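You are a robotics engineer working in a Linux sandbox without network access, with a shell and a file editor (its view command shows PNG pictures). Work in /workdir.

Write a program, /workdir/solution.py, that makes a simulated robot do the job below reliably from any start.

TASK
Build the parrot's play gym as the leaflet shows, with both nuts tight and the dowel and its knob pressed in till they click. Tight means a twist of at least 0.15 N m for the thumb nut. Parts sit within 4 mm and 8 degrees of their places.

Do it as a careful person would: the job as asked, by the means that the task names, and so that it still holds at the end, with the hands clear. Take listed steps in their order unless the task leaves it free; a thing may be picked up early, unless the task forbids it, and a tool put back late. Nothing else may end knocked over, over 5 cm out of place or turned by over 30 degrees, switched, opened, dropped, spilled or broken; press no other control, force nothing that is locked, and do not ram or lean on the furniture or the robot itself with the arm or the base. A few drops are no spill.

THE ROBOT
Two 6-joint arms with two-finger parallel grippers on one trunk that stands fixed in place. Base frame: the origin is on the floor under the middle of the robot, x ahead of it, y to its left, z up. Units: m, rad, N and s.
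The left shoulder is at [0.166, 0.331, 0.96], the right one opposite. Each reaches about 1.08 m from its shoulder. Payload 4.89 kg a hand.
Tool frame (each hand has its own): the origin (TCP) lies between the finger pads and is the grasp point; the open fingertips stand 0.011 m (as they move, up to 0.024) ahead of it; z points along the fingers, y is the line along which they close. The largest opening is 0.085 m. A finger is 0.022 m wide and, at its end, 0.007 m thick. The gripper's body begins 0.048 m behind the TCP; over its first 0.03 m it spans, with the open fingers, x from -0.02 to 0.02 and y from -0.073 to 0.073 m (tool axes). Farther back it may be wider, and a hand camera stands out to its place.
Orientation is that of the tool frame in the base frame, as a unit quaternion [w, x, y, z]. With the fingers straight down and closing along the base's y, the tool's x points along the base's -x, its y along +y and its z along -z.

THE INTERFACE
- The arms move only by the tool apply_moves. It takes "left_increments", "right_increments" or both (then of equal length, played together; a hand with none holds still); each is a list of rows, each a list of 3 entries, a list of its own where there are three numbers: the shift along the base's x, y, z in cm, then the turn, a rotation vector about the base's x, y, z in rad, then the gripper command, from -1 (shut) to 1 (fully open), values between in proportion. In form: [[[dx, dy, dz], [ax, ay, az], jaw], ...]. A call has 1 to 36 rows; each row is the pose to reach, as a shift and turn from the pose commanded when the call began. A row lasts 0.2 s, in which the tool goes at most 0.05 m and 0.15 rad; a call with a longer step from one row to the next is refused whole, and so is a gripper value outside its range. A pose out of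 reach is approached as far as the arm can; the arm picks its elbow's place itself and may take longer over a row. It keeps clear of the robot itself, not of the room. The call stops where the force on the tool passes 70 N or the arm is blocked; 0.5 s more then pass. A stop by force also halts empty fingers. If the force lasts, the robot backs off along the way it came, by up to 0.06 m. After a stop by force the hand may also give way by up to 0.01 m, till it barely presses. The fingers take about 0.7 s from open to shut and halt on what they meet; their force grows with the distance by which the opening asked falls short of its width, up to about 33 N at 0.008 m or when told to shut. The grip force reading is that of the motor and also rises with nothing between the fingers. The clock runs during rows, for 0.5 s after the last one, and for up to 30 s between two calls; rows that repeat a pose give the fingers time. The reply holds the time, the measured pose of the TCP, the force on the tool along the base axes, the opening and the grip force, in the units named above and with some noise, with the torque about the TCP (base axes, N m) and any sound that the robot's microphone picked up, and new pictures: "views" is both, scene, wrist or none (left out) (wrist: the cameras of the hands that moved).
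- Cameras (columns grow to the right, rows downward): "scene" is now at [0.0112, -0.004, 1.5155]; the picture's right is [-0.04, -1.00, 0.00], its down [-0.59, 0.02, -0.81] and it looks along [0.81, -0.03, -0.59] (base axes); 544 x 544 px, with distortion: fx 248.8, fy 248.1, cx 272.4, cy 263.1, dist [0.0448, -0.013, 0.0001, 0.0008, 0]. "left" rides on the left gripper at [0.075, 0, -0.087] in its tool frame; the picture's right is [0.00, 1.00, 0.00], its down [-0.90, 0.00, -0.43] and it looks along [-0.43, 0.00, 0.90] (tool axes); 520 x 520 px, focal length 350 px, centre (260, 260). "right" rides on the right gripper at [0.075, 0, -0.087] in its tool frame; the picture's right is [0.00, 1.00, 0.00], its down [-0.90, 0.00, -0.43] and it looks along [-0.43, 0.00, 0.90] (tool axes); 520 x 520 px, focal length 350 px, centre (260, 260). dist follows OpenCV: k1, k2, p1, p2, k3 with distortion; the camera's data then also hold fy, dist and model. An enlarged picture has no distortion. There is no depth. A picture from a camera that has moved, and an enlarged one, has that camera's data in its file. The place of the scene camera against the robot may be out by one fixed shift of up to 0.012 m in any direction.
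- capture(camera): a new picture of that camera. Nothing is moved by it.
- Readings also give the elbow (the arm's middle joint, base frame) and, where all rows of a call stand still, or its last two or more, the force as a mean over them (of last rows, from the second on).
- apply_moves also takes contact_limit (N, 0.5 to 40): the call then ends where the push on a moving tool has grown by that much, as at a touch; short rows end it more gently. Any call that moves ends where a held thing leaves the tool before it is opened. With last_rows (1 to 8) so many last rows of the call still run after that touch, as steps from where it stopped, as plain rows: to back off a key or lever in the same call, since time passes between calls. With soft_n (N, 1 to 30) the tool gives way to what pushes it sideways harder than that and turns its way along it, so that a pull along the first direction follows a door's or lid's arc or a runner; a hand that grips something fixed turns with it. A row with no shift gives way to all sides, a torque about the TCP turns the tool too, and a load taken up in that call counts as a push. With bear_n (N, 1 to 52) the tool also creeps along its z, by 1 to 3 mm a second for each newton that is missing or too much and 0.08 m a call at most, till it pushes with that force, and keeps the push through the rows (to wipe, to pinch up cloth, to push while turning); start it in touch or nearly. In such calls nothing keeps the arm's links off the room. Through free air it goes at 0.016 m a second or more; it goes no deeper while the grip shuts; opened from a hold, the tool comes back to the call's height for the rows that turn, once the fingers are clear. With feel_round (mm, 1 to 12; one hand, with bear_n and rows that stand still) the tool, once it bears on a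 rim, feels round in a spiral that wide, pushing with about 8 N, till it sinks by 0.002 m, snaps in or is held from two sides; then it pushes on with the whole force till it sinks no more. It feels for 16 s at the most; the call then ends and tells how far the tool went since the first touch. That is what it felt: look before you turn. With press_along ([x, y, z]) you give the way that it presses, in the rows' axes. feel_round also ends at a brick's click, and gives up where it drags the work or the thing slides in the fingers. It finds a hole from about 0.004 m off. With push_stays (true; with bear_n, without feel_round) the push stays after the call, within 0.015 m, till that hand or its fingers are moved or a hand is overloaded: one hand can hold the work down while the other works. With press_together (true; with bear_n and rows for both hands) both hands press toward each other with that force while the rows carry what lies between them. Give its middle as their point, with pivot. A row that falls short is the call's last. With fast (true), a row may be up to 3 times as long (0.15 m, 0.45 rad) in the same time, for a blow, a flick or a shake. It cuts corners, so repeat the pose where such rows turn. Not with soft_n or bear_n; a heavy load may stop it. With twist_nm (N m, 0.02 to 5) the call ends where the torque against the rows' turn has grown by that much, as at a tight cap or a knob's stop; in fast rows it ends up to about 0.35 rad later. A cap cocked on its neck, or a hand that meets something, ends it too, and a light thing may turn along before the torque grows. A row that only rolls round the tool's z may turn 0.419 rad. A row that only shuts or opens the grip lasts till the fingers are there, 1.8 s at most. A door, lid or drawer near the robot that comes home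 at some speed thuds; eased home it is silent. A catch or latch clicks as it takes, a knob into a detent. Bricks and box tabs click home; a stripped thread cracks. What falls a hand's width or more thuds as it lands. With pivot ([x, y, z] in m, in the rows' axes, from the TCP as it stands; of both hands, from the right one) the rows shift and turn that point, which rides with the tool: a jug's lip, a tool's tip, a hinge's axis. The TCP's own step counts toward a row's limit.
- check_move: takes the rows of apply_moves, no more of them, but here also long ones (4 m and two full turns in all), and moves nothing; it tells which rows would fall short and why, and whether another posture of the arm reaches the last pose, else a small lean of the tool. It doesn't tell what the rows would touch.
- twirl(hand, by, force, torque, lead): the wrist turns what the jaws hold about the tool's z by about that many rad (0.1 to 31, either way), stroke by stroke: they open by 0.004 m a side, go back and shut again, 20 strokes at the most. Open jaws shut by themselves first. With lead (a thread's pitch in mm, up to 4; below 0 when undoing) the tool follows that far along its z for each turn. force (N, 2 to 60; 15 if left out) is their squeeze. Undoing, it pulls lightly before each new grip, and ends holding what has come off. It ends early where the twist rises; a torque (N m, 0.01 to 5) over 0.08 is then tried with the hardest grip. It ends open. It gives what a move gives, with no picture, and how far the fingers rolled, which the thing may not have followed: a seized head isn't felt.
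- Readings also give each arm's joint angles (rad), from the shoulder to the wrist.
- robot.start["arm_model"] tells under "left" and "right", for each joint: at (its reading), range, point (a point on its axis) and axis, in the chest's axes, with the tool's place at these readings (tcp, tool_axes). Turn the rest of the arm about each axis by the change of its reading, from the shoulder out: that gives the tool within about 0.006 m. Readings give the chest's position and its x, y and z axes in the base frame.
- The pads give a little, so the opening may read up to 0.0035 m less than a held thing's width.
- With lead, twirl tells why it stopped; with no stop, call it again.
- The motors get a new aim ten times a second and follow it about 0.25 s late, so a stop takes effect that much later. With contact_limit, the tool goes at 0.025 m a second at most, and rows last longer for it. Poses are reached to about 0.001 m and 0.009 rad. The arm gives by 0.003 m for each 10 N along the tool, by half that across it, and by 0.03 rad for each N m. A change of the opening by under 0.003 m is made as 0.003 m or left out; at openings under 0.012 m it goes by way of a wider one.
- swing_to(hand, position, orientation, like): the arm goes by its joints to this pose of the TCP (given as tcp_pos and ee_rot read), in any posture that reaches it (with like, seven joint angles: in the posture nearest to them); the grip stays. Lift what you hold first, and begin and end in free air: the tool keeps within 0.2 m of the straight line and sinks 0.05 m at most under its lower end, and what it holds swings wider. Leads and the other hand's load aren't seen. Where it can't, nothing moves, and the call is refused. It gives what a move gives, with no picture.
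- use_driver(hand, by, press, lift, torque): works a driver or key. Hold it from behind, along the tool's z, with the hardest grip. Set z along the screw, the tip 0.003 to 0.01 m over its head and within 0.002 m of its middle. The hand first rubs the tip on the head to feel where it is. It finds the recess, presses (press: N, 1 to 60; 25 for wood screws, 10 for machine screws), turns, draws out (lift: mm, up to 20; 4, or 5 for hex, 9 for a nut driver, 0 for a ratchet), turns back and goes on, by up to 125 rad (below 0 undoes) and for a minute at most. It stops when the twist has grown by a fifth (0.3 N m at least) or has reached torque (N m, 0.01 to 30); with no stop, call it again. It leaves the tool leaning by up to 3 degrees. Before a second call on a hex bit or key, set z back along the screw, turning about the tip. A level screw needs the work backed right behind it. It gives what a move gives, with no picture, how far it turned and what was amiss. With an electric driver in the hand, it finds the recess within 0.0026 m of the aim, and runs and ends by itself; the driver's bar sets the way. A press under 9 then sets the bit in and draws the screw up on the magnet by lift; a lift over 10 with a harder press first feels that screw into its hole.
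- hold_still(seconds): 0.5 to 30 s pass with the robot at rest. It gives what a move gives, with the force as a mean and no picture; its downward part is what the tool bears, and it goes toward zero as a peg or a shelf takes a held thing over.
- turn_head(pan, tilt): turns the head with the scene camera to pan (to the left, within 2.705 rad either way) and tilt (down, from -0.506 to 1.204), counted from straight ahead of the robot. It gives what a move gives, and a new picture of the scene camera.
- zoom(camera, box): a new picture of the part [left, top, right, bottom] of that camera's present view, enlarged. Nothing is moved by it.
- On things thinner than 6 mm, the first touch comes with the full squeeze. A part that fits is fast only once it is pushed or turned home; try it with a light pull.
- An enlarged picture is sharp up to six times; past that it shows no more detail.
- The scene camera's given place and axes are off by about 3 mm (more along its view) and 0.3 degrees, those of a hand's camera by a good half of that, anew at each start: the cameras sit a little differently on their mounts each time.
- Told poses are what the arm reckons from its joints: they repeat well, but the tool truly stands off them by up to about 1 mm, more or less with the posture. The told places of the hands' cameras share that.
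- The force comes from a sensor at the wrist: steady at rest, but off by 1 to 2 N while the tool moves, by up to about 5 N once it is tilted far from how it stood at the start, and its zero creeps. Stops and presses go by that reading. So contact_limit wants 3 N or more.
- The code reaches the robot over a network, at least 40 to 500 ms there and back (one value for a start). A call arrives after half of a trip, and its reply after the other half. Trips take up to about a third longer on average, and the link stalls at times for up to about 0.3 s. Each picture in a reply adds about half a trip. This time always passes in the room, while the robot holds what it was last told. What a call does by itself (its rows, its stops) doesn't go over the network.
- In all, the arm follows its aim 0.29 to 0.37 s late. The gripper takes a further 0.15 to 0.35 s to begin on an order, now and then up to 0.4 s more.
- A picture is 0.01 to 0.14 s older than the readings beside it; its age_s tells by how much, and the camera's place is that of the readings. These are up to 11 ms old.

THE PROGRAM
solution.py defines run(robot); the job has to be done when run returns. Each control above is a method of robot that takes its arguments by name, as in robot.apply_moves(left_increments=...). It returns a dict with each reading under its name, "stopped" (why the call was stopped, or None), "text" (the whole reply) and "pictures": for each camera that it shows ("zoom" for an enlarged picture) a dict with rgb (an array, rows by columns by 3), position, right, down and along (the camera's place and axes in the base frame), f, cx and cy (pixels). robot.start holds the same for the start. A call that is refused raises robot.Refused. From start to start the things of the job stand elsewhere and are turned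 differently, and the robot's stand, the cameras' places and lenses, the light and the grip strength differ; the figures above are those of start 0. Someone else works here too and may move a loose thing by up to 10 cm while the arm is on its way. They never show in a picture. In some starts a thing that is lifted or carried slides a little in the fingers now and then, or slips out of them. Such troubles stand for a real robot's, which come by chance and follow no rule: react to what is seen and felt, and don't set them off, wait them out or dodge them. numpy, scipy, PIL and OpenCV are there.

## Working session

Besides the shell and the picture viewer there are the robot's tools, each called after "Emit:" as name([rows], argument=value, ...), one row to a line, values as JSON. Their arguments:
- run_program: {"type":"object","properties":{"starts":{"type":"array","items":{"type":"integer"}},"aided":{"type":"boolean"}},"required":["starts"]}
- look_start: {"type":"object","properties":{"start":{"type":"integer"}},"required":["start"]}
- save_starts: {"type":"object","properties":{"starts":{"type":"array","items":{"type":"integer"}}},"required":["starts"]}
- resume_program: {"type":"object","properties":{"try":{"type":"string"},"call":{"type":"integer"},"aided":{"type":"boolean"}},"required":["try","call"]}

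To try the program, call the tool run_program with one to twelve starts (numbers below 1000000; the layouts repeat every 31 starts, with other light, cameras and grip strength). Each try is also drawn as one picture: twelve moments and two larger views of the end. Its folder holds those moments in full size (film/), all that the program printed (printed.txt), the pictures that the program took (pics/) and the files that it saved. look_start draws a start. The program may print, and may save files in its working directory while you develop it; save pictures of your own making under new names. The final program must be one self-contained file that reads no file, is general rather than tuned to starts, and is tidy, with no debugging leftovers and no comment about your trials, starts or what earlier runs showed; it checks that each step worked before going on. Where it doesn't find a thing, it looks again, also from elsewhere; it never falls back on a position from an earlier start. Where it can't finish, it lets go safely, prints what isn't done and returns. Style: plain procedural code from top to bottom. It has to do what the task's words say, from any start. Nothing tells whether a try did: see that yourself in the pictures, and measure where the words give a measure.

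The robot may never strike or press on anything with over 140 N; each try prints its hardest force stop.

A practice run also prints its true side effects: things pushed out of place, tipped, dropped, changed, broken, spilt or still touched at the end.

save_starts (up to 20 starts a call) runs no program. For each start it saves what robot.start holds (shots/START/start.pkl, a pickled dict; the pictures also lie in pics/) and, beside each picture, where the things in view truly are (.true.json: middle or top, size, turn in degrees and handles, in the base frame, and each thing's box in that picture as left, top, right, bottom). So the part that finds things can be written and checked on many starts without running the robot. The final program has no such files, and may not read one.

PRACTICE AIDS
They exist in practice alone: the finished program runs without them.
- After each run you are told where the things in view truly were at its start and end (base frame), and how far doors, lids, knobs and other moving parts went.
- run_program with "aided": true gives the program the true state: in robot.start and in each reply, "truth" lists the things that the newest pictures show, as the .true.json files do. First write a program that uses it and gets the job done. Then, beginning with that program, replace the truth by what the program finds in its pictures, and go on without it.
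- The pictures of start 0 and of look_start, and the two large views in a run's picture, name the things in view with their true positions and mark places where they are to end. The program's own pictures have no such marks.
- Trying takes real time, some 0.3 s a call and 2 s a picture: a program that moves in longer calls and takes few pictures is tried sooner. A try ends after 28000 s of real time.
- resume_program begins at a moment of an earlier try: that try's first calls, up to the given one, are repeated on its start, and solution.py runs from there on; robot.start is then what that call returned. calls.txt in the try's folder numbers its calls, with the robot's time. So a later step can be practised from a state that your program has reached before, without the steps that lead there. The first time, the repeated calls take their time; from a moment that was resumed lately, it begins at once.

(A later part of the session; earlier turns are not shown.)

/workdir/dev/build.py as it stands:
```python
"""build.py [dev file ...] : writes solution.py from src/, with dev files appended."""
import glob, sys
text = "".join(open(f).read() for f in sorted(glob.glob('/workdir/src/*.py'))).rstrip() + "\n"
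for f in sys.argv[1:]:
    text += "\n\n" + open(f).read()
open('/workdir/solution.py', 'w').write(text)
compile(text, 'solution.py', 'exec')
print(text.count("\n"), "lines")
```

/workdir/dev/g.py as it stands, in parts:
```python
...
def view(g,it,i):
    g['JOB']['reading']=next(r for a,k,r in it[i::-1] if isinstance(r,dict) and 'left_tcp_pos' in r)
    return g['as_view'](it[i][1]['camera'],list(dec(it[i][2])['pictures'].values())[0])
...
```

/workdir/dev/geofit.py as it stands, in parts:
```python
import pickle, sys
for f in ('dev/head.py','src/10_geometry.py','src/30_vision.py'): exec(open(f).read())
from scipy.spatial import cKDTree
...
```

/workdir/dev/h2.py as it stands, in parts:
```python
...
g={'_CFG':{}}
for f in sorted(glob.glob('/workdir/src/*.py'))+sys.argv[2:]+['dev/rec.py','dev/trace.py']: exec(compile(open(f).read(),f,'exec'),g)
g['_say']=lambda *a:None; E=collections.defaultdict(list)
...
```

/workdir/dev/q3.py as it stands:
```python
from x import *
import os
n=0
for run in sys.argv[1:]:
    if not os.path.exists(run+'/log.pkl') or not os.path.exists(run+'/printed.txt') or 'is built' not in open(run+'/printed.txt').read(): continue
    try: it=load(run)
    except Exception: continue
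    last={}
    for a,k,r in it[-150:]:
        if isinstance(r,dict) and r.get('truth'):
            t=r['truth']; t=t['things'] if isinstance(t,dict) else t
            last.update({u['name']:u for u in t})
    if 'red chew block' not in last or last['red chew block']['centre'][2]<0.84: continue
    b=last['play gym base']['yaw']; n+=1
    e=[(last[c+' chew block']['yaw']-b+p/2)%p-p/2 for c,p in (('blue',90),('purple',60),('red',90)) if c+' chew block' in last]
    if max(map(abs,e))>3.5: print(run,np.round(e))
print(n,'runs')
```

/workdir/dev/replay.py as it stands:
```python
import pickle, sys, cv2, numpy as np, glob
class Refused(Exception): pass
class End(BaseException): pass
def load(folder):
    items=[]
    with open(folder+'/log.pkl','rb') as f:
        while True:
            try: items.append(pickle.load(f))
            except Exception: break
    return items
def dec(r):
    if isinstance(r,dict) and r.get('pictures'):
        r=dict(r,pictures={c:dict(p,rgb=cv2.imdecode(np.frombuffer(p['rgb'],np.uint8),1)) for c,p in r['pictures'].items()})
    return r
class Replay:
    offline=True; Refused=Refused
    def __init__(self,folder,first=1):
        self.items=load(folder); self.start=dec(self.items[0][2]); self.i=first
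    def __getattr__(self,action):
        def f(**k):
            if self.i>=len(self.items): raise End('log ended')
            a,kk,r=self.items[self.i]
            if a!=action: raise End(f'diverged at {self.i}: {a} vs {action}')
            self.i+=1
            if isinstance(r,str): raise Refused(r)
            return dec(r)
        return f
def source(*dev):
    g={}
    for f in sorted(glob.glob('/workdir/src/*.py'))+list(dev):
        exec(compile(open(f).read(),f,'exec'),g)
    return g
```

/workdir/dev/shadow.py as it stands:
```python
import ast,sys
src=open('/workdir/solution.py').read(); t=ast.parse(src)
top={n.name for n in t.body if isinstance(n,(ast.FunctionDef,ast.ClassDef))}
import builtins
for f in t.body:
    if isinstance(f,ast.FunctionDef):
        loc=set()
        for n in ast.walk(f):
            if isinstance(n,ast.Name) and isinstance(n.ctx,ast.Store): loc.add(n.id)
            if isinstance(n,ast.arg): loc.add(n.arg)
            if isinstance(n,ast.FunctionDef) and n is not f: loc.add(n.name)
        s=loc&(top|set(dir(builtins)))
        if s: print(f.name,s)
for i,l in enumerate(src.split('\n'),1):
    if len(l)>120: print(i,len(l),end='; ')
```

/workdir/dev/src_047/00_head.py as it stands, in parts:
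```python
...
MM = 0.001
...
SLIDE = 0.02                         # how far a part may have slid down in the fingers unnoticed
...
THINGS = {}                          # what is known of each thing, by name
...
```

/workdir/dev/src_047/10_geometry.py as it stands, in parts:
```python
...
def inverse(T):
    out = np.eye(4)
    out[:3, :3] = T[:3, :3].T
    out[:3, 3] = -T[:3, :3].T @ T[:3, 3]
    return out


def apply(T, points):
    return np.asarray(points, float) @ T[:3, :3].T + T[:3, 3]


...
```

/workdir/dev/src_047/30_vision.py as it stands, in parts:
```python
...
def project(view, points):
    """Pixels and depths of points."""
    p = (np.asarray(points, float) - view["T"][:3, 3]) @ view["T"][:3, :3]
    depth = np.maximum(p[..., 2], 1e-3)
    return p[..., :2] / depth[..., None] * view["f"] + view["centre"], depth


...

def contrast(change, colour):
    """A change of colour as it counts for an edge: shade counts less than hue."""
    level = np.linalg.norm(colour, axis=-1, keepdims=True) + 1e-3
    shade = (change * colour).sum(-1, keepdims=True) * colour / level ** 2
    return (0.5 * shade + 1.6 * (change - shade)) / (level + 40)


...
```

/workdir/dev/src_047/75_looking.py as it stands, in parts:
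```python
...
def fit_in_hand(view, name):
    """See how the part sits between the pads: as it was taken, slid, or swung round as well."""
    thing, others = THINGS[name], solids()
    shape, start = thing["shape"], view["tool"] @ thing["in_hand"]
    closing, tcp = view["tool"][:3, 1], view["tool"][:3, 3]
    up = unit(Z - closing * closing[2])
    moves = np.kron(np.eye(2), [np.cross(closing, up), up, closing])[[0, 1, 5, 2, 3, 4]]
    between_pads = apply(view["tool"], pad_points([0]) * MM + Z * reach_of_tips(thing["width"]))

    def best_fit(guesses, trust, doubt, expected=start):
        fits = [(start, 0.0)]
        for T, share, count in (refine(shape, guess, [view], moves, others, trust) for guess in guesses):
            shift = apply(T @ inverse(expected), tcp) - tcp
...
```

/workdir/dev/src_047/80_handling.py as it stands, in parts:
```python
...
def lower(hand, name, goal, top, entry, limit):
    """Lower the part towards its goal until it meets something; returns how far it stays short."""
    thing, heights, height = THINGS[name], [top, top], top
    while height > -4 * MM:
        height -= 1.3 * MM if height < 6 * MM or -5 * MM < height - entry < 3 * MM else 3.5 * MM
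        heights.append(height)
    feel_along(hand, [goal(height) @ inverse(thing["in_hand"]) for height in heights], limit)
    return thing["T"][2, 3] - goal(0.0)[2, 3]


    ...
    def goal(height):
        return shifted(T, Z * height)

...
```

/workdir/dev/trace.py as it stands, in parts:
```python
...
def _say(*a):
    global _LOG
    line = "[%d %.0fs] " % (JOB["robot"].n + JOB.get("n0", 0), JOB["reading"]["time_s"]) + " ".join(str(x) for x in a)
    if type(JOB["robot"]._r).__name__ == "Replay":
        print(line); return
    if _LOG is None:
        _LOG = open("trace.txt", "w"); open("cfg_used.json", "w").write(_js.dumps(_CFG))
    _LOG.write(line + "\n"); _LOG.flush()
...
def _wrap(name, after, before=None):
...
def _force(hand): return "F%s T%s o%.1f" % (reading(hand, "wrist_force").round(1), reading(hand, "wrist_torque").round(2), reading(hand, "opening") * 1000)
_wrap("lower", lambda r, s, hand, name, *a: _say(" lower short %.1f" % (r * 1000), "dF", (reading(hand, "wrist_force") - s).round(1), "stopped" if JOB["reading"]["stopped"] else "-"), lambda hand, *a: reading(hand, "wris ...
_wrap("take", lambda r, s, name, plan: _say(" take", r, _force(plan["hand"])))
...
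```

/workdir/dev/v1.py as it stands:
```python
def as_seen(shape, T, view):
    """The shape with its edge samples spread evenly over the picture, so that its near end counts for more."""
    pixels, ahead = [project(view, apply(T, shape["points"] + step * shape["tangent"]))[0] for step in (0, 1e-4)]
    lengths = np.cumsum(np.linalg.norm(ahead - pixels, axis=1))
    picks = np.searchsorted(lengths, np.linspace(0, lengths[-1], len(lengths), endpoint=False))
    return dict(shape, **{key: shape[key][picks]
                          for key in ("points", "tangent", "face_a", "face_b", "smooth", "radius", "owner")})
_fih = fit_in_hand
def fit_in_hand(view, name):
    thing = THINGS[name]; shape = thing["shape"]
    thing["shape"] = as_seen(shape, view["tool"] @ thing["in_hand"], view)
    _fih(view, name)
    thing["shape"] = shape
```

```bash
cd /workdir; export OMP_NUM_THREADS=1; (timeout 570 python dev/h2.py '*_side' > /tmp/h_a.txt 2>&1 & timeout 570 python dev/h2.py '*_side' dev/v1.py > /tmp/h_b.txt 2>&1; wait); wc -l /tmp/h_a.txt /tmp/h_b.txt; grep median /tmp/h_a.txt; echo; grep median /tmp/h_b.txt; for f in a b; do grep -v median /tmp/h_$f.txt | awk '{print $1,$2}' > /tmp/k_$f; done; echo only-old; grep -v median /tmp/h_a.txt | grep -v -F -f /tmp/k_b | cut -c1-150|head -20; echo only-new; grep -v median /tmp/h_b.txt | grep -v -F -f /tmp/k_a | cut -c1-150 | head -20
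```

```text
   8 /tmp/h_a.txt
  10 /tmp/h_b.txt
  18 total
perch 12 median [-0.25  0.75 -0.35  0.84  0.86] rms [0.5  0.87 1.08 0.06 0.06] best<0.65: 0
side 24 median [-0.05 -0.25 -0.5   0.91  0.91] rms [0.62 0.77 0.52 0.05 0.05] best<0.65: 0
rung 46 median [ 0.   -0.1  -0.2   0.89  0.89] rms [0.61 0.8  0.54 0.04 0.04] best<0.65: 0
block 24 median [ 0.1   0.9  -0.4   0.91  0.91] rms [0.69 0.77 0.68 0.13 0.04] best<0.65: 0
wheel 24 median [0.   0.1  0.05 0.91 0.91] rms [0.54 0.84 0.7  0.08 0.05] best<0.65: 0
cup 12 median [ 0.4   0.4  -0.5   0.76  0.76] rms [1.18 0.43 0.57 0.1  0.1 ] best<0.65: 1
hexagon 10 median [ 0.35  0.95 -0.7   0.89  0.89] rms [0.63 0.42 0.59 0.03 0.03] best<0.65: 0

perch 12 median [-0.25  0.2  -0.2   0.89  0.89] rms [0.53 1.04 1.13 0.07 0.05] best<0.65: 0
side 24 median [ 0.05 -0.25 -0.5   0.9   0.9 ] rms [0.63 0.69 0.52 0.04 0.04] best<0.65: 0
rung 46 median [ 0.   -0.1  -0.2   0.91  0.91] rms [0.6  0.8  0.53 0.04 0.04] best<0.65: 0
block 24 median [ 0.1   0.9  -0.4   0.91  0.91] rms [0.71 0.74 0.71 0.12 0.04] best<0.65: 0
wheel 24 median [-0.1  0.1 -0.1  0.9  0.9] rms [0.52 0.8  0.66 0.07 0.05] best<0.65: 0
cup 12 median [ 0.4   0.5  -0.5   0.76  0.76] rms [1.31 0.42 0.58 0.1  0.1 ] best<0.65: 1
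hexagon 10 median [ 0.35  0.95 -0.7   0.88  0.88] rms [0.61 0.38 0.59 0.02 0.02] best<0.65: 0
only-old
only-new
045_start121 88 perch [0.94, 0.89] d(0.1 -0.0 -0.0 | 0.0 -0.0 0.0) ERR(-0.5 2.0 1.8 t0)
045_start121 90 perch [0.9, 0.83] d(0.0 -0.0 -0.0 | 0.0 -0.0 0.0) ERR(-0.5 2.1 1.7 t0)
```

```bash
cd /workdir; grep -n "lower(" src/*.py; python - <<'EOF'
import re
def sub(f,a,b):
    s=open(f).read(); assert s.count(a)==1,(f,a,s.count(a)); open(f,'w').write(s.replace(a,b))
sub('src/30_vision.py','''def contrast(change, colour):''','''def as_seen(shape, T, view):
    """The shape with its edge samples spread evenly over the picture, so that its near end counts for more."""
    pixels, ahead = [project(view, apply(T, shape["points"] + step * shape["tangent"]))[0] for step in (0, 1e-4)]
    lengths = np.cumsum(np.linalg.norm(ahead - pixels, axis=1))
    picks = np.searchsorted(lengths, np.linspace(0, lengths[-1], len(lengths), endpoint=False))
    samples = ("points", "tangent", "face_a", "face_b", "smooth", "radius", "owner")
    return dict(shape, **{key: shape[key][picks] for key in samples})


def contrast(change, colour):''')
sub('src/75_looking.py','''    shape, start = thing["shape"], view["tool"] @ thing["in_hand"]
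    closing, tcp''','''    start = view["tool"] @ thing["in_hand"]
    shape = as_seen(thing["shape"], start, view) if thing["kind"] == "post" else thing["shape"]
    closing, tcp''')
sub('src/80_handling.py','''    """Lower the part towards its goal until it meets something; returns how far it stays short."""''','''    """Lower the part towards its goal, and on beyond it, until it meets something."""''')
sub('src/80_handling.py','''    while height > -4 * MM:''','''    while height > -SLIDE:''')
sub('src/80_handling.py','''    return thing["T"][2, 3] - goal(0.0)[2, 3]
''','')
sub('dev/trace.py','''_wrap("lower", lambda r, s, hand, name, *a: _say(" lower short %.1f" % (r * 1000),''','''_wrap("lower", lambda r, s, hand, name, goal, *a: _say(" lower short %.1f" % ((THINGS[name]["T"] - goal(0.0))[2, 3] * 1000),''')
EOF
OMP_NUM_THREADS=1 python dev/h2.py '04*_post'; sed -n '/^def lower/,/^def let_go/p' src/80_handling.py; sed -n '/^def project/,/^def on_level/p' src/30_vision.py | head -5
```

```text
src/80_handling.py:75:def lower(hand, name, goal, top, entry, limit):
src/80_handling.py:103:    lower(hand, name, goal, HOVER, 0.0, 3.5)
src/85_fitting.py:138:    lower(hand, name, goal, top, thing["entry"], 5)
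042_start138 73 left post [0.89, 0.88] d(-0.1 0.1 -0.0 | 0.0 0.0 0.0) ERR(-1.4 0.0 1.5 t0)
044_start59 43 right post [0.77, 0.66] d(1.5 -0.4 0.0 | 0.1 -0.0 -0.0) ERR(3.2 -2.0 -0.2 t0)
045_start28 62 left post [0.74, 0.77] d(0.9 0.5 -4.2 | 0.0 -0.0 -0.0) ERR(1.7 0.6 -4.7 t0)
045_start28 64 left post [0.85, 0.74] d(0.1 0.1 -0.0 | 0.0 -0.0 -0.0) ERR(2.1 0.5 -5.2 t0)
post 73 median [ 0.6   0.3  -0.7   0.83  0.84] rms [1.02 0.78 1.1  0.07 0.07] best<0.65: 1
def lower(hand, name, goal, top, entry, limit):
    """Lower the part towards its goal, and on beyond it, until it meets something."""
    thing, heights, height = THINGS[name], [top, top], top
    while height > -SLIDE:
        height -= 1.3 * MM if height < 6 * MM or -5 * MM < height - entry < 3 * MM else 3.5 * MM
        heights.append(height)
    feel_along(hand, [goal(height) @ inverse(thing["in_hand"]) for height in heights], limit)


def let_go(hand, name):
def project(view, points):
    """Pixels and depths of points."""
    p = (np.asarray(points, float) - view["T"][:3, 3]) @ view["T"][:3, :3]
    depth = np.maximum(p[..., 2], 1e-3)
    return p[..., :2] / depth[..., None] * view["f"] + view["centre"], depth
```

```bash
cd /workdir; python - <<'EOF'
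def sub(f,a,b):
    s=open(f).read(); assert s.count(a)==1,(f,a,s.count(a)); open(f,'w').write(s.replace(a,b))
sub('src/30_vision.py','''    pixels, ahead = [project(view, apply(T, shape["points"] + step * shape["tangent"]))[0] for step in (0, 1e-4)]
    lengths = np.cumsum(np.linalg.norm(ahead - pixels, axis=1))
''','''    rays = shape["points"] - apply(inverse(T), view["T"][:3, 3])
    lengths = np.cumsum(np.linalg.norm(np.cross(shape["tangent"], rays), axis=1) / (rays * rays).sum(1))
''')
EOF
export OMP_NUM_THREADS=1; (python dev/h2.py '04*_post' > /tmp/h_a.txt & python dev/h2.py '03*_post' > /tmp/h_b.txt; wait); cat /tmp/h_a.txt; grep -v "start105\|start85 " /tmp/h_b.txt; python dev/h2.py '047*_post'
```

```text
042_start143 68 right post [0.79, 0.79] d(-2.5 0.4 -0.0 | -0.0 0.0 -0.0) ERR(-2.2 0.1 1.7 t1)
042_start143 70 right post [0.82, 0.81] d(-0.4 -0.1 -0.0 | -0.0 0.0 0.0) ERR(-2.4 0.2 1.6 t1)
044_start59 43 right post [0.77, 0.65] d(0.8 -0.3 0.0 | 0.0 -0.0 0.0) ERR(3.1 -2.0 -0.2 t0)
045_start28 64 left post [0.79, 0.8] d(0.3 0.0 -4.4 | 0.0 -0.0 -0.0) ERR(2.2 0.5 -5.3 t0)
post 73 median [ 0.8   0.2  -0.8   0.82  0.82] rms [1.06 0.79 1.03 0.07 0.07] best<0.65: 1
031_start79 57 right post [0.66, 0.73] d(-0.6 -0.5 -3.7 | -0.0 -0.0 -0.0) ERR(0.3 -1.4 -5.9 t90)
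031_start79 59 right post [0.79, 0.68] d(0.0 -1.3 0.0 | -0.0 -0.0 -0.0) ERR(0.4 -3.0 -5.1 t90)
031_start79 61 right post [0.81, 0.74] d(-0.0 -0.1 0.0 | -0.0 -0.0 0.0) ERR(0.5 -3.2 -5.3 t90)
035_start106 45 right post [0.8, 0.81] d(0.4 -0.5 -2.6 | -0.0 -0.0 0.0) ERR(1.1 0.7 -3.7 t0)
035_start99 100 right post [0.59, 0.62, 0.67] d(-0.6 1.0 -22.1 | 0.2 5.1 -0.2) ERR(0.8 -0.7 2.6 t3)
035_start99 102 right post [0.88, 0.83] d(0.1 0.0 -0.0 | 0.0 -0.0 -0.0) ERR(0.3 -0.3 3.2 t2)
post 134 median [ 0.2  -0.1  -0.7   0.86  0.86] rms [1.58 2.36 5.54 0.1  0.09] best<0.65: 9
post 1 median [ 0.8   0.8  -0.7   0.77  0.77] rms [0. 0. 0. 0. 0.] best<0.65: 0
```

```bash
cd /workdir; echo '{}' > dev/cfg.json; python dev/build.py dev/rec.py dev/trace.py dev/t_steps.py
```

```text
2952 lines
```

Emit:
run_program(starts=[90,143,99,106], aided=true)

```text
start 90: the program ran to its end; ended at 1970 s after 711 calls; force stops 0; side effects: none; picture: runs/049_start90/film.png
truly, at the start (base frame, m): play gym base middle [0.833, 0.012, 0.752], turned 80.0 degrees; perch post middle [0.865, 0.378, 0.841], turned -90.0 degrees; perch post middle [0.94, 0.378, 0.841], turned -90.0 degrees; long perch middle [0.652, -0.073, 0.749], turned -90.0 degrees; ladder side middle [0.9, 0.322, 0.814], turned -90.0 degrees; ladder side middle [0.9, 0.268, 0.814], turned -90.0 degrees; red rung middle [0.751, 0.27, 0.749], turned 91.0 degrees; yellow rung middle [0.726, 0.491, 0.749], turned 169.0 degrees; green rung middle [0.931, 0.482, 0.749], turned 3.0 degrees; blue rung middle [0.739, 0.412, 0.749], turned -1.0 degrees; blue chew block middle [0.736, -0.447, 0.749], turned 37.0 degrees; orange chew wheel middle [0.83, -0.43, 0.748], turned 139.0 degrees; purple chew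 block middle [0.744, -0.367, 0.749], turned -167.0 degrees; yellow chew wheel middle [0.724, -0.216, 0.748], turned -147.0 degrees; red chew block middle [0.871, -0.248, 0.749], turned -77.0 degrees; feed cup middle [1.007, -0.454, 0.758], turned -141.0 degrees
truly, at the end (base frame, m): play gym base middle [0.834, 0.012, 0.752], turned 80.0 degrees; perch post middle [0.79, 0.157, 0.845], turned -101.0 degrees; perch post middle [0.743, -0.109, 0.845], turned -101.0 degrees; long perch middle [0.766, 0.025, 0.924], turned -100.0 degrees; ladder side middle [0.853, -0.034, 0.817], turned 80.0 degrees; ladder side middle [0.842, -0.099, 0.817], turned 80.0 degrees; blue chew block middle [0.879, 0.042, 0.78], turned 171.0 degrees; orange chew wheel middle [0.88, 0.041, 0.797], turned -137.0 degrees; purple chew block middle [0.88, 0.041, 0.814], turned -100.0 degrees; yellow chew wheel middle [0.88, 0.041, 0.831], turned -156.0 degrees; red chew block middle [0.88, 0.04, 0.848], turned -9.0 degrees; feed cup middle [0.915, 0.118, 0.774], turned -61.0 degrees; feed cup middle [0.849, 0.129, 0.774], turned 94.0 degrees; thumb nut middle [0.743, -0.109, 0.941], turned -71.0 degrees; thumb nut middle [0.79, 0.158, 0.941], turned 34.0 degrees; green end knob middle [0.88, 0.04, 0.883], turned 174.0 degrees
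the blue block is not where it was
The play gym is built.

start 143: the program ran to its end; ended at 1921 s after 698 calls; force stops 0; side effects: none; picture: runs/049_start143/film.png
truly, at the start (base frame, m): play gym base middle [0.879, 0.053, 0.752], turned -86.0 degrees; perch post middle [0.87, 0.42, 0.841], turned -90.0 degrees; perch post middle [0.945, 0.42, 0.841], turned -90.0 degrees; long perch middle [0.708, 0.001, 0.749], turned -82.0 degrees; ladder side middle [0.905, 0.364, 0.814], turned -90.0 degrees; ladder side middle [0.906, 0.31, 0.814], turned -90.0 degrees; red rung middle [0.669, 0.306, 0.749], turned -89.0 degrees; yellow rung middle [0.749, 0.308, 0.749], turned -87.0 degrees; green rung middle [0.697, 0.417, 0.749], turned 6.0 degrees; blue rung middle [0.762, 0.557, 0.749], turned 74.0 degrees; blue chew block middle [0.974, -0.154, 0.749], turned 51.0 degrees; orange chew wheel middle [0.696, -0.392, 0.748], turned -31.0 degrees; purple chew block middle [1.062, -0.234, 0.749], turned -149.0 degrees; yellow chew wheel middle [0.795, -0.261, 0.748], turned 178.0 degrees; red chew block middle [0.764, -0.386, 0.749], turned 57.0 degrees; feed cup middle [0.956, -0.247, 0.758], turned 114.0 degrees
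truly, at the end (base frame, m): play gym base middle [0.878, 0.052, 0.752], turned -86.0 degrees; perch post middle [0.955, -0.078, 0.844], turned -88.0 degrees; perch post middle [0.937, 0.192, 0.844], turned -87.0 degrees; long perch middle [0.946, 0.058, 0.924], turned -86.0 degrees; ladder side middle [0.848, 0.093, 0.817], turned -86.0 degrees; ladder side middle [0.844, 0.159, 0.817], turned -86.0 degrees; red rung middle [0.798, 0.123, 0.798], turned 94.0 degrees; yellow rung middle [0.83, 0.125, 0.824], turned -87.0 degrees; green rung middle [0.862, 0.127, 0.85], turned -87.0 degrees; blue rung middle [0.893, 0.13, 0.876], turned -86.0 degrees; blue chew block middle [0.84, 0.012, 0.78], turned 94.0 degrees; orange chew wheel middle [0.84, 0.012, 0.797], turned -19.0 degrees; purple chew block middle [0.84, 0.012, 0.814], turned -146.0 degrees; red chew block middle [0.839, 0.012, 0.848], turned 94.0 degrees; feed cup middle [0.892, -0.065, 0.774], turned 103.0 degrees; feed cup middle [0.824, -0.069, 0.774], turned -33.0 degrees
the perch has slipped out of the fingers
the perch is not where it was
the yellow wheel has slipped out of the fingers
The play gym is built.

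start 99: the program ran to its end; ended at 1773 s after 655 calls; force stops 0; side effects: none; picture: runs/049_start99/film.png
truly, at the start (base frame, m): play gym base middle [0.849, 0.026, 0.752], turned -91.0 degrees; perch post middle [0.839, 0.418, 0.841], turned -85.0 degrees; perch post middle [0.914, 0.425, 0.841], turned -85.0 degrees; long perch middle [0.664, 0.057, 0.749], turned -93.0 degrees; ladder side middle [0.878, 0.365, 0.814], turned -85.0 degrees; ladder side middle [0.883, 0.312, 0.814], turned -85.0 degrees; red rung middle [0.65, 0.301, 0.749], turned -79.0 degrees; yellow rung middle [0.799, 0.524, 0.749], turned -4.0 degrees; green rung middle [0.737, 0.364, 0.749], turned 130.0 degrees; blue rung middle [0.693, 0.457, 0.749], turned 3.0 degrees; blue chew block middle [0.88, -0.326, 0.749], turned -104.0 degrees; orange chew wheel middle [0.81, -0.231, 0.748], turned -12.0 degrees; purple chew block middle [0.702, -0.3, 0.749], turned 104.0 degrees; yellow chew wheel middle [0.654, -0.205, 0.748], turned -2.0 degrees; red chew block middle [0.679, -0.137, 0.749], turned -58.0 degrees; feed cup middle [1.009, -0.093, 0.758], turned -134.0 degrees
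truly, at the end (base frame, m): play gym base middle [0.848, 0.026, 0.752], turned -91.0 degrees; perch post middle [0.914, -0.11, 0.844], turned -92.0 degrees; perch post middle [0.918, 0.16, 0.844], turned -92.0 degrees; long perch middle [0.917, 0.026, 0.924], turned -91.0 degrees; ladder side middle [0.821, 0.069, 0.817], turned -91.0 degrees; ladder side middle [0.822, 0.135, 0.817], turned -91.0 degrees; red rung middle [0.773, 0.103, 0.798], turned -91.0 degrees; yellow rung middle [0.806, 0.103, 0.824], turned -91.0 degrees; green rung middle [0.837, 0.102, 0.85], turned 89.0 degrees; blue rung middle [0.87, 0.102, 0.876], turned -91.0 degrees; blue chew block middle [0.808, -0.011, 0.78], turned 0.0 degrees; orange chew wheel middle [0.808, -0.01, 0.797], turned -8.0 degrees; purple chew block middle [0.808, -0.011, 0.814], turned 149.0 degrees; yellow chew wheel middle [0.807, -0.011, 0.831], turned -7.0 degrees; red chew block middle [0.807, -0.011, 0.848], turned -91.0 degrees; feed cup middle [0.853, -0.091, 0.774], turned -179.0 degrees
the green rung is not where it was
the front cup has slipped out of the fingers
The play gym is built.

start 106: the program ran to its end; ended at 1673 s after 654 calls; force stops 0; side effects: none; picture: runs/049_start106/film.png
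truly, at the start (base frame, m): play gym base middle [0.855, 0.081, 0.752], turned -88.0 degrees; perch post middle [0.857, 0.447, 0.841], turned -84.0 degrees; perch post middle [0.932, 0.455, 0.841], turned -84.0 degrees; long perch middle [0.702, 0.002, 0.749], turned 82.0 degrees; ladder side middle [0.898, 0.395, 0.814], turned -84.0 degrees; ladder side middle [0.903, 0.342, 0.814], turned -84.0 degrees; red rung middle [0.749, 0.33, 0.749], turned -112.0 degrees; yellow rung middle [0.631, 0.067, 0.749], turned -88.0 degrees; green rung middle [0.66, 0.4, 0.749], turned 73.0 degrees; blue rung middle [0.96, 0.524, 0.749], turned 7.0 degrees; blue chew block middle [0.751, -0.26, 0.749], turned -16.0 degrees; orange chew wheel middle [0.987, -0.425, 0.748], turned 13.0 degrees; purple chew block middle [0.649, -0.408, 0.749], turned 112.0 degrees; yellow chew wheel middle [0.934, -0.214, 0.748], turned 56.0 degrees; red chew block middle [0.789, -0.382, 0.749], turned -71.0 degrees; feed cup middle [0.844, -0.162, 0.758], turned -7.0 degrees
truly, at the end (base frame, m): play gym base middle [0.855, 0.081, 0.752], turned -88.0 degrees; perch post middle [0.928, -0.052, 0.844], turned -90.0 degrees; perch post middle [0.918, 0.218, 0.844], turned -89.0 degrees; long perch middle [0.923, 0.082, 0.924], turned 92.0 degrees; ladder side middle [0.827, 0.122, 0.817], turned -88.0 degrees; ladder side middle [0.824, 0.188, 0.817], turned -88.0 degrees; red rung middle [0.777, 0.153, 0.798], turned 92.0 degrees; yellow rung middle [0.809, 0.154, 0.824], turned -88.0 degrees; green rung middle [0.841, 0.155, 0.85], turned -88.0 degrees; blue rung middle [0.874, 0.156, 0.876], turned 92.0 degrees; blue chew block middle [0.816, 0.041, 0.78], turned 92.0 degrees; orange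 chew wheel middle [0.816, 0.041, 0.797], turned 24.0 degrees; purple chew block middle [0.816, 0.041, 0.814], turned 152.0 degrees; yellow chew wheel middle [0.816, 0.041, 0.831], turned 62.0 degrees; red chew block middle [0.816, 0.041, 0.848], turned -88.0 degrees; feed cup middle [0.865, -0.037, 0.774], turned -32.0 degrees
the perch is not where it was
The play gym is built.
```

```bash
cd /workdir; cp dev/plain_047.py solution.py; export OMP_NUM_THREADS=1; python dev/endcheck.py runs/049_start*; python dev/q3.py runs/049_start*; grep -h "lower short" runs/049_start*/trace.txt | awk '{s=$5; if (s<-2 || $NF=="-") print}' ; grep -h "lower short" runs/049_start*/trace.txt | wc -l; grep -h "MISHAP\|CRASH\|STOP\|GAVE" runs/049_start*/trace.txt | cut -c1-150; grep -h "twist drop" runs/049_start*/trace.txt
```

```text
049_start106 15 perch 1.4 [ 0.  -1.4  0. ] t0; blue rung 1.4 [ 0.6 -0.7 -1. ] t6; green rung 1.2 [-0.4 -0.6 -1. ] t9;
049_start143 15 blue rung 2.1 [-0.7  1.7 -1. ] t5; red block 1.9 [-1.7  0.7 -0.5] t1; red rung 1.7 [ 0.   1.4 -1. ] t9;
049_start90 15 red block 2.5 [ 0.  -2.5 -0.5] t1; blue rung 1.8 [-1.3 -0.8 -1. ] t3; perch 1.6 [-1.   1.2  0. ] t0;
049_start99 15 green rung 1.8 [-1.3  0.8 -1. ] t9; red rung 1.8 [-1.3  0.7 -1. ] t9; blue rung 1.7 [-0.3  1.4 -1. ] t9;
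4 runs
87
[76 219s] MISHAP in take the perch is not where it was
[115 363s]   STOP stopped in row 6 (left hand): the held thing left the tool; the commanded pose is now the measured one
[115 363s] MISHAP in play the perch has slipped out of the fingers
[124 402s] MISHAP in take the perch is not where it was
[389 1146s]   STOP stopped in row 7 (left hand): it sank and bears again, or is held from two sides; the commanded pose is now the measured one
[581 1638s]   STOP stopped in row 14 (right hand): the held thing left the tool; the commanded pose is now the measured one
[581 1638s] MISHAP in play the yellow wheel has slipped out of the fingers
[288 838s]   STOP stopped in row 7 (left hand): it sank and bears again, or is held from two sides; the commanded pose is now the measured one
[457 1296s]   STOP stopped in row 7 (left hand): it sank and bears again, or is held from two sides; the commanded pose is now the measured one
[474 1334s] MISHAP in take the blue block is not where it was
[390 1072s] MISHAP in take the green rung is not where it was
[630 1703s]   STOP stopped in row 6 (right hand): the held thing left the tool; the commanded pose is now the measured one
[630 1703s] MISHAP in play the front cup has slipped out of the fingers
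[194 580s]   twist drop 0.31
[327 892s]   twist drop 0.31
[230 748s]   twist drop 0.21
[235 756s]   twist drop 0.36
[344 1038s]   twist drop 0.21
[349 1049s]   twist drop 0.37
[151 475s]   twist drop 0.39
[263 764s]   twist drop 0.33
[213 602s]   twist drop 0.24
[299 858s]   twist drop 0.05
[304 869s]   twist drop 0.36
```

```bash
cd /workdir; cat dev/t_roll.py | head -40; cat > dev/q9.py <<'EOF'
from x import *
import collections
C=collections.Counter()
for run in sys.argv[1:]:
    it=load(run); seq=collections.defaultdict(list)
    for i,(a,k,r) in enumerate(it):
        if isinstance(r,dict) and r.get('truth'):
            t=r['truth']; t=t['things'] if isinstance(t,dict) else t
            for u in t:
                if 'rung' in u['name'] and (not seq[u['name']] or seq[u['name']][-1][1:]!=(u['tilt'],u['centre'][2]>0.79)): seq[u['name']].append((i,u['tilt'],u['centre'][2]>0.79)); last=u
    print(run,{k:[(i,t) for i,t,_ in v][-5:] for k,v in seq.items()})
print(last)
EOF
OMP_NUM_THREADS=1 python dev/q9.py runs/049_start*
```

```text
def _probe(tag, hand, name):
    call("capture", camera=hand)
    u = [u for u in JOB["truth"] if u["name"] == name]
    s = [u for u in JOB["truth"] if u["name"] == "ladder side"]
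    _say("  PROBE", tag, name, u and (u[0]["centre"], u[0]["tilt"], u[0].get("turn")), [(x["centre"], x["tilt"]) for x in s], _force(hand))
_let_go0 = let_go
def let_go(hand, name):
    thing = THINGS[name]
    if thing["kind"] != "rung" or thing["on"] != "base": return _let_go0(hand, name)
    _probe("held", hand, name)
    thing.update(hand=None, last=thing["T"])
    opening = thing["width"] + FINGER_GAP
    set_jaw(hand, opening)
    _probe("open", hand, name)
    call("hold_still", seconds=3)
    _probe("wait", hand, name)
    away = way_out(hand, tool(hand), opening, [(thing["shape"], thing["T"], 0.0)], solids([name]))[0]
    go_straight(hand, shifted(tool(hand), -0.05 * tool(hand)[:3, 2]) if away is None else away, 0.012)
    _probe("away", hand, name)
    for n in ORDER[:ORDER.index(name)]:
        if "rung" in n: _probe("earlier", hand, n)
_lower0 = lower
def lower(hand, name, *a):
    r = _lower0(hand, name, *a)
    if THINGS[name]["kind"] == "rung": _probe("lowered", hand, name)
    return r
runs/049_start106 {'red rung': [(0, 0), (380, 0), (386, 5), (403, 9)], 'yellow rung': [(0, 0), (399, 0), (422, 7), (423, 8), (442, 9)], 'green rung': [(417, 0), (424, 6), (442, 7), (466, 8), (605, 9)], 'blue rung': [(0, 0), (437, 0), (443, 4), (462, 5), (541, 6)]}
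runs/049_start143 {'red rung': [(0, 0), (404, 0), (410, 7), (427, 8), (446, 9)], 'yellow rung': [(0, 0), (423, 0), (428, 3), (446, 9)], 'green rung': [(0, 0), (441, 0), (447, 4), (466, 9)], 'blue rung': [(461, 1), (466, 5), (467, 3), (568, 4), (651, 5)]}
runs/049_start90 {'red rung': [(381, 4), (400, 5), (401, 9), (403, 10), (404, 9)], 'yellow rung': [(382, 4), (400, 5), (401, 9), (403, 10), (404, 9)], 'green rung': [(400, 3), (401, 5), (404, 4), (436, 8), (455, 9)], 'blue rung': [(431, 20), (432, 0), (455, 1), (546, 2), (602, 3)]}
runs/049_start99 {'red rung': [(363, 3), (381, 5), (408, 6), (427, 8), (450, 9)], 'yellow rung': [(0, 0), (376, 0), (382, 7), (408, 8), (427, 9)], 'green rung': [(0, 0), (403, 0), (409, 6), (427, 9)], 'blue rung': [(422, 1), (423, 0), (427, 1), (428, 8), (447, 9)]}
{'name': 'red rung', 'centre': [0.773, 0.103, 0.798], 'size': [0.113, 0.019, 0.019], 'yaw': -91.0, 'tilt': 9, 'foot_top_z': [0.787, 0.809]}
```

```bash
cd /workdir; python dev/build.py; python dev/shadow.py; python dev/unused.py; awk 'length>120' solution.py | wc -l; grep -n "open(\|pickle\|json\|truth\|/workdir" solution.py; cp solution.py dev/plain_050.py; cp -r src dev/src_050; diff dev/plain_047.py solution.py
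```

```text
2722 lines
unused {'run'}
long lines []
0
457a458,466
> def as_seen(shape, T, view):
>     """The shape with its edge samples spread evenly over the picture, so that its near end counts for more."""
>     rays = shape["points"] - apply(inverse(T), view["T"][:3, 3])
>     lengths = np.cumsum(np.linalg.norm(np.cross(shape["tangent"], rays), axis=1) / (rays * rays).sum(1))
>     picks = np.searchsorted(lengths, np.linspace(0, lengths[-1], len(lengths), endpoint=False))
>     samples = ("points", "tangent", "face_a", "face_b", "smooth", "radius", "owner")
>     return dict(shape, **{key: shape[key][picks] for key in samples})
> 
> 
1984c1993,1994
<     shape, start = thing["shape"], view["tool"] @ thing["in_hand"]
---
>     start = view["tool"] @ thing["in_hand"]
>     shape = as_seen(thing["shape"], start, view) if thing["kind"] == "post" else thing["shape"]
2165c2175
<     """Lower the part towards its goal until it meets something; returns how far it stays short."""
---
>     """Lower the part towards its goal, and on beyond it, until it meets something."""
2167c2177
<     while height > -4 * MM:
---
>     while height > -SLIDE:
2171d2180
<     return thing["T"][2, 3] - goal(0.0)[2, 3]
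```

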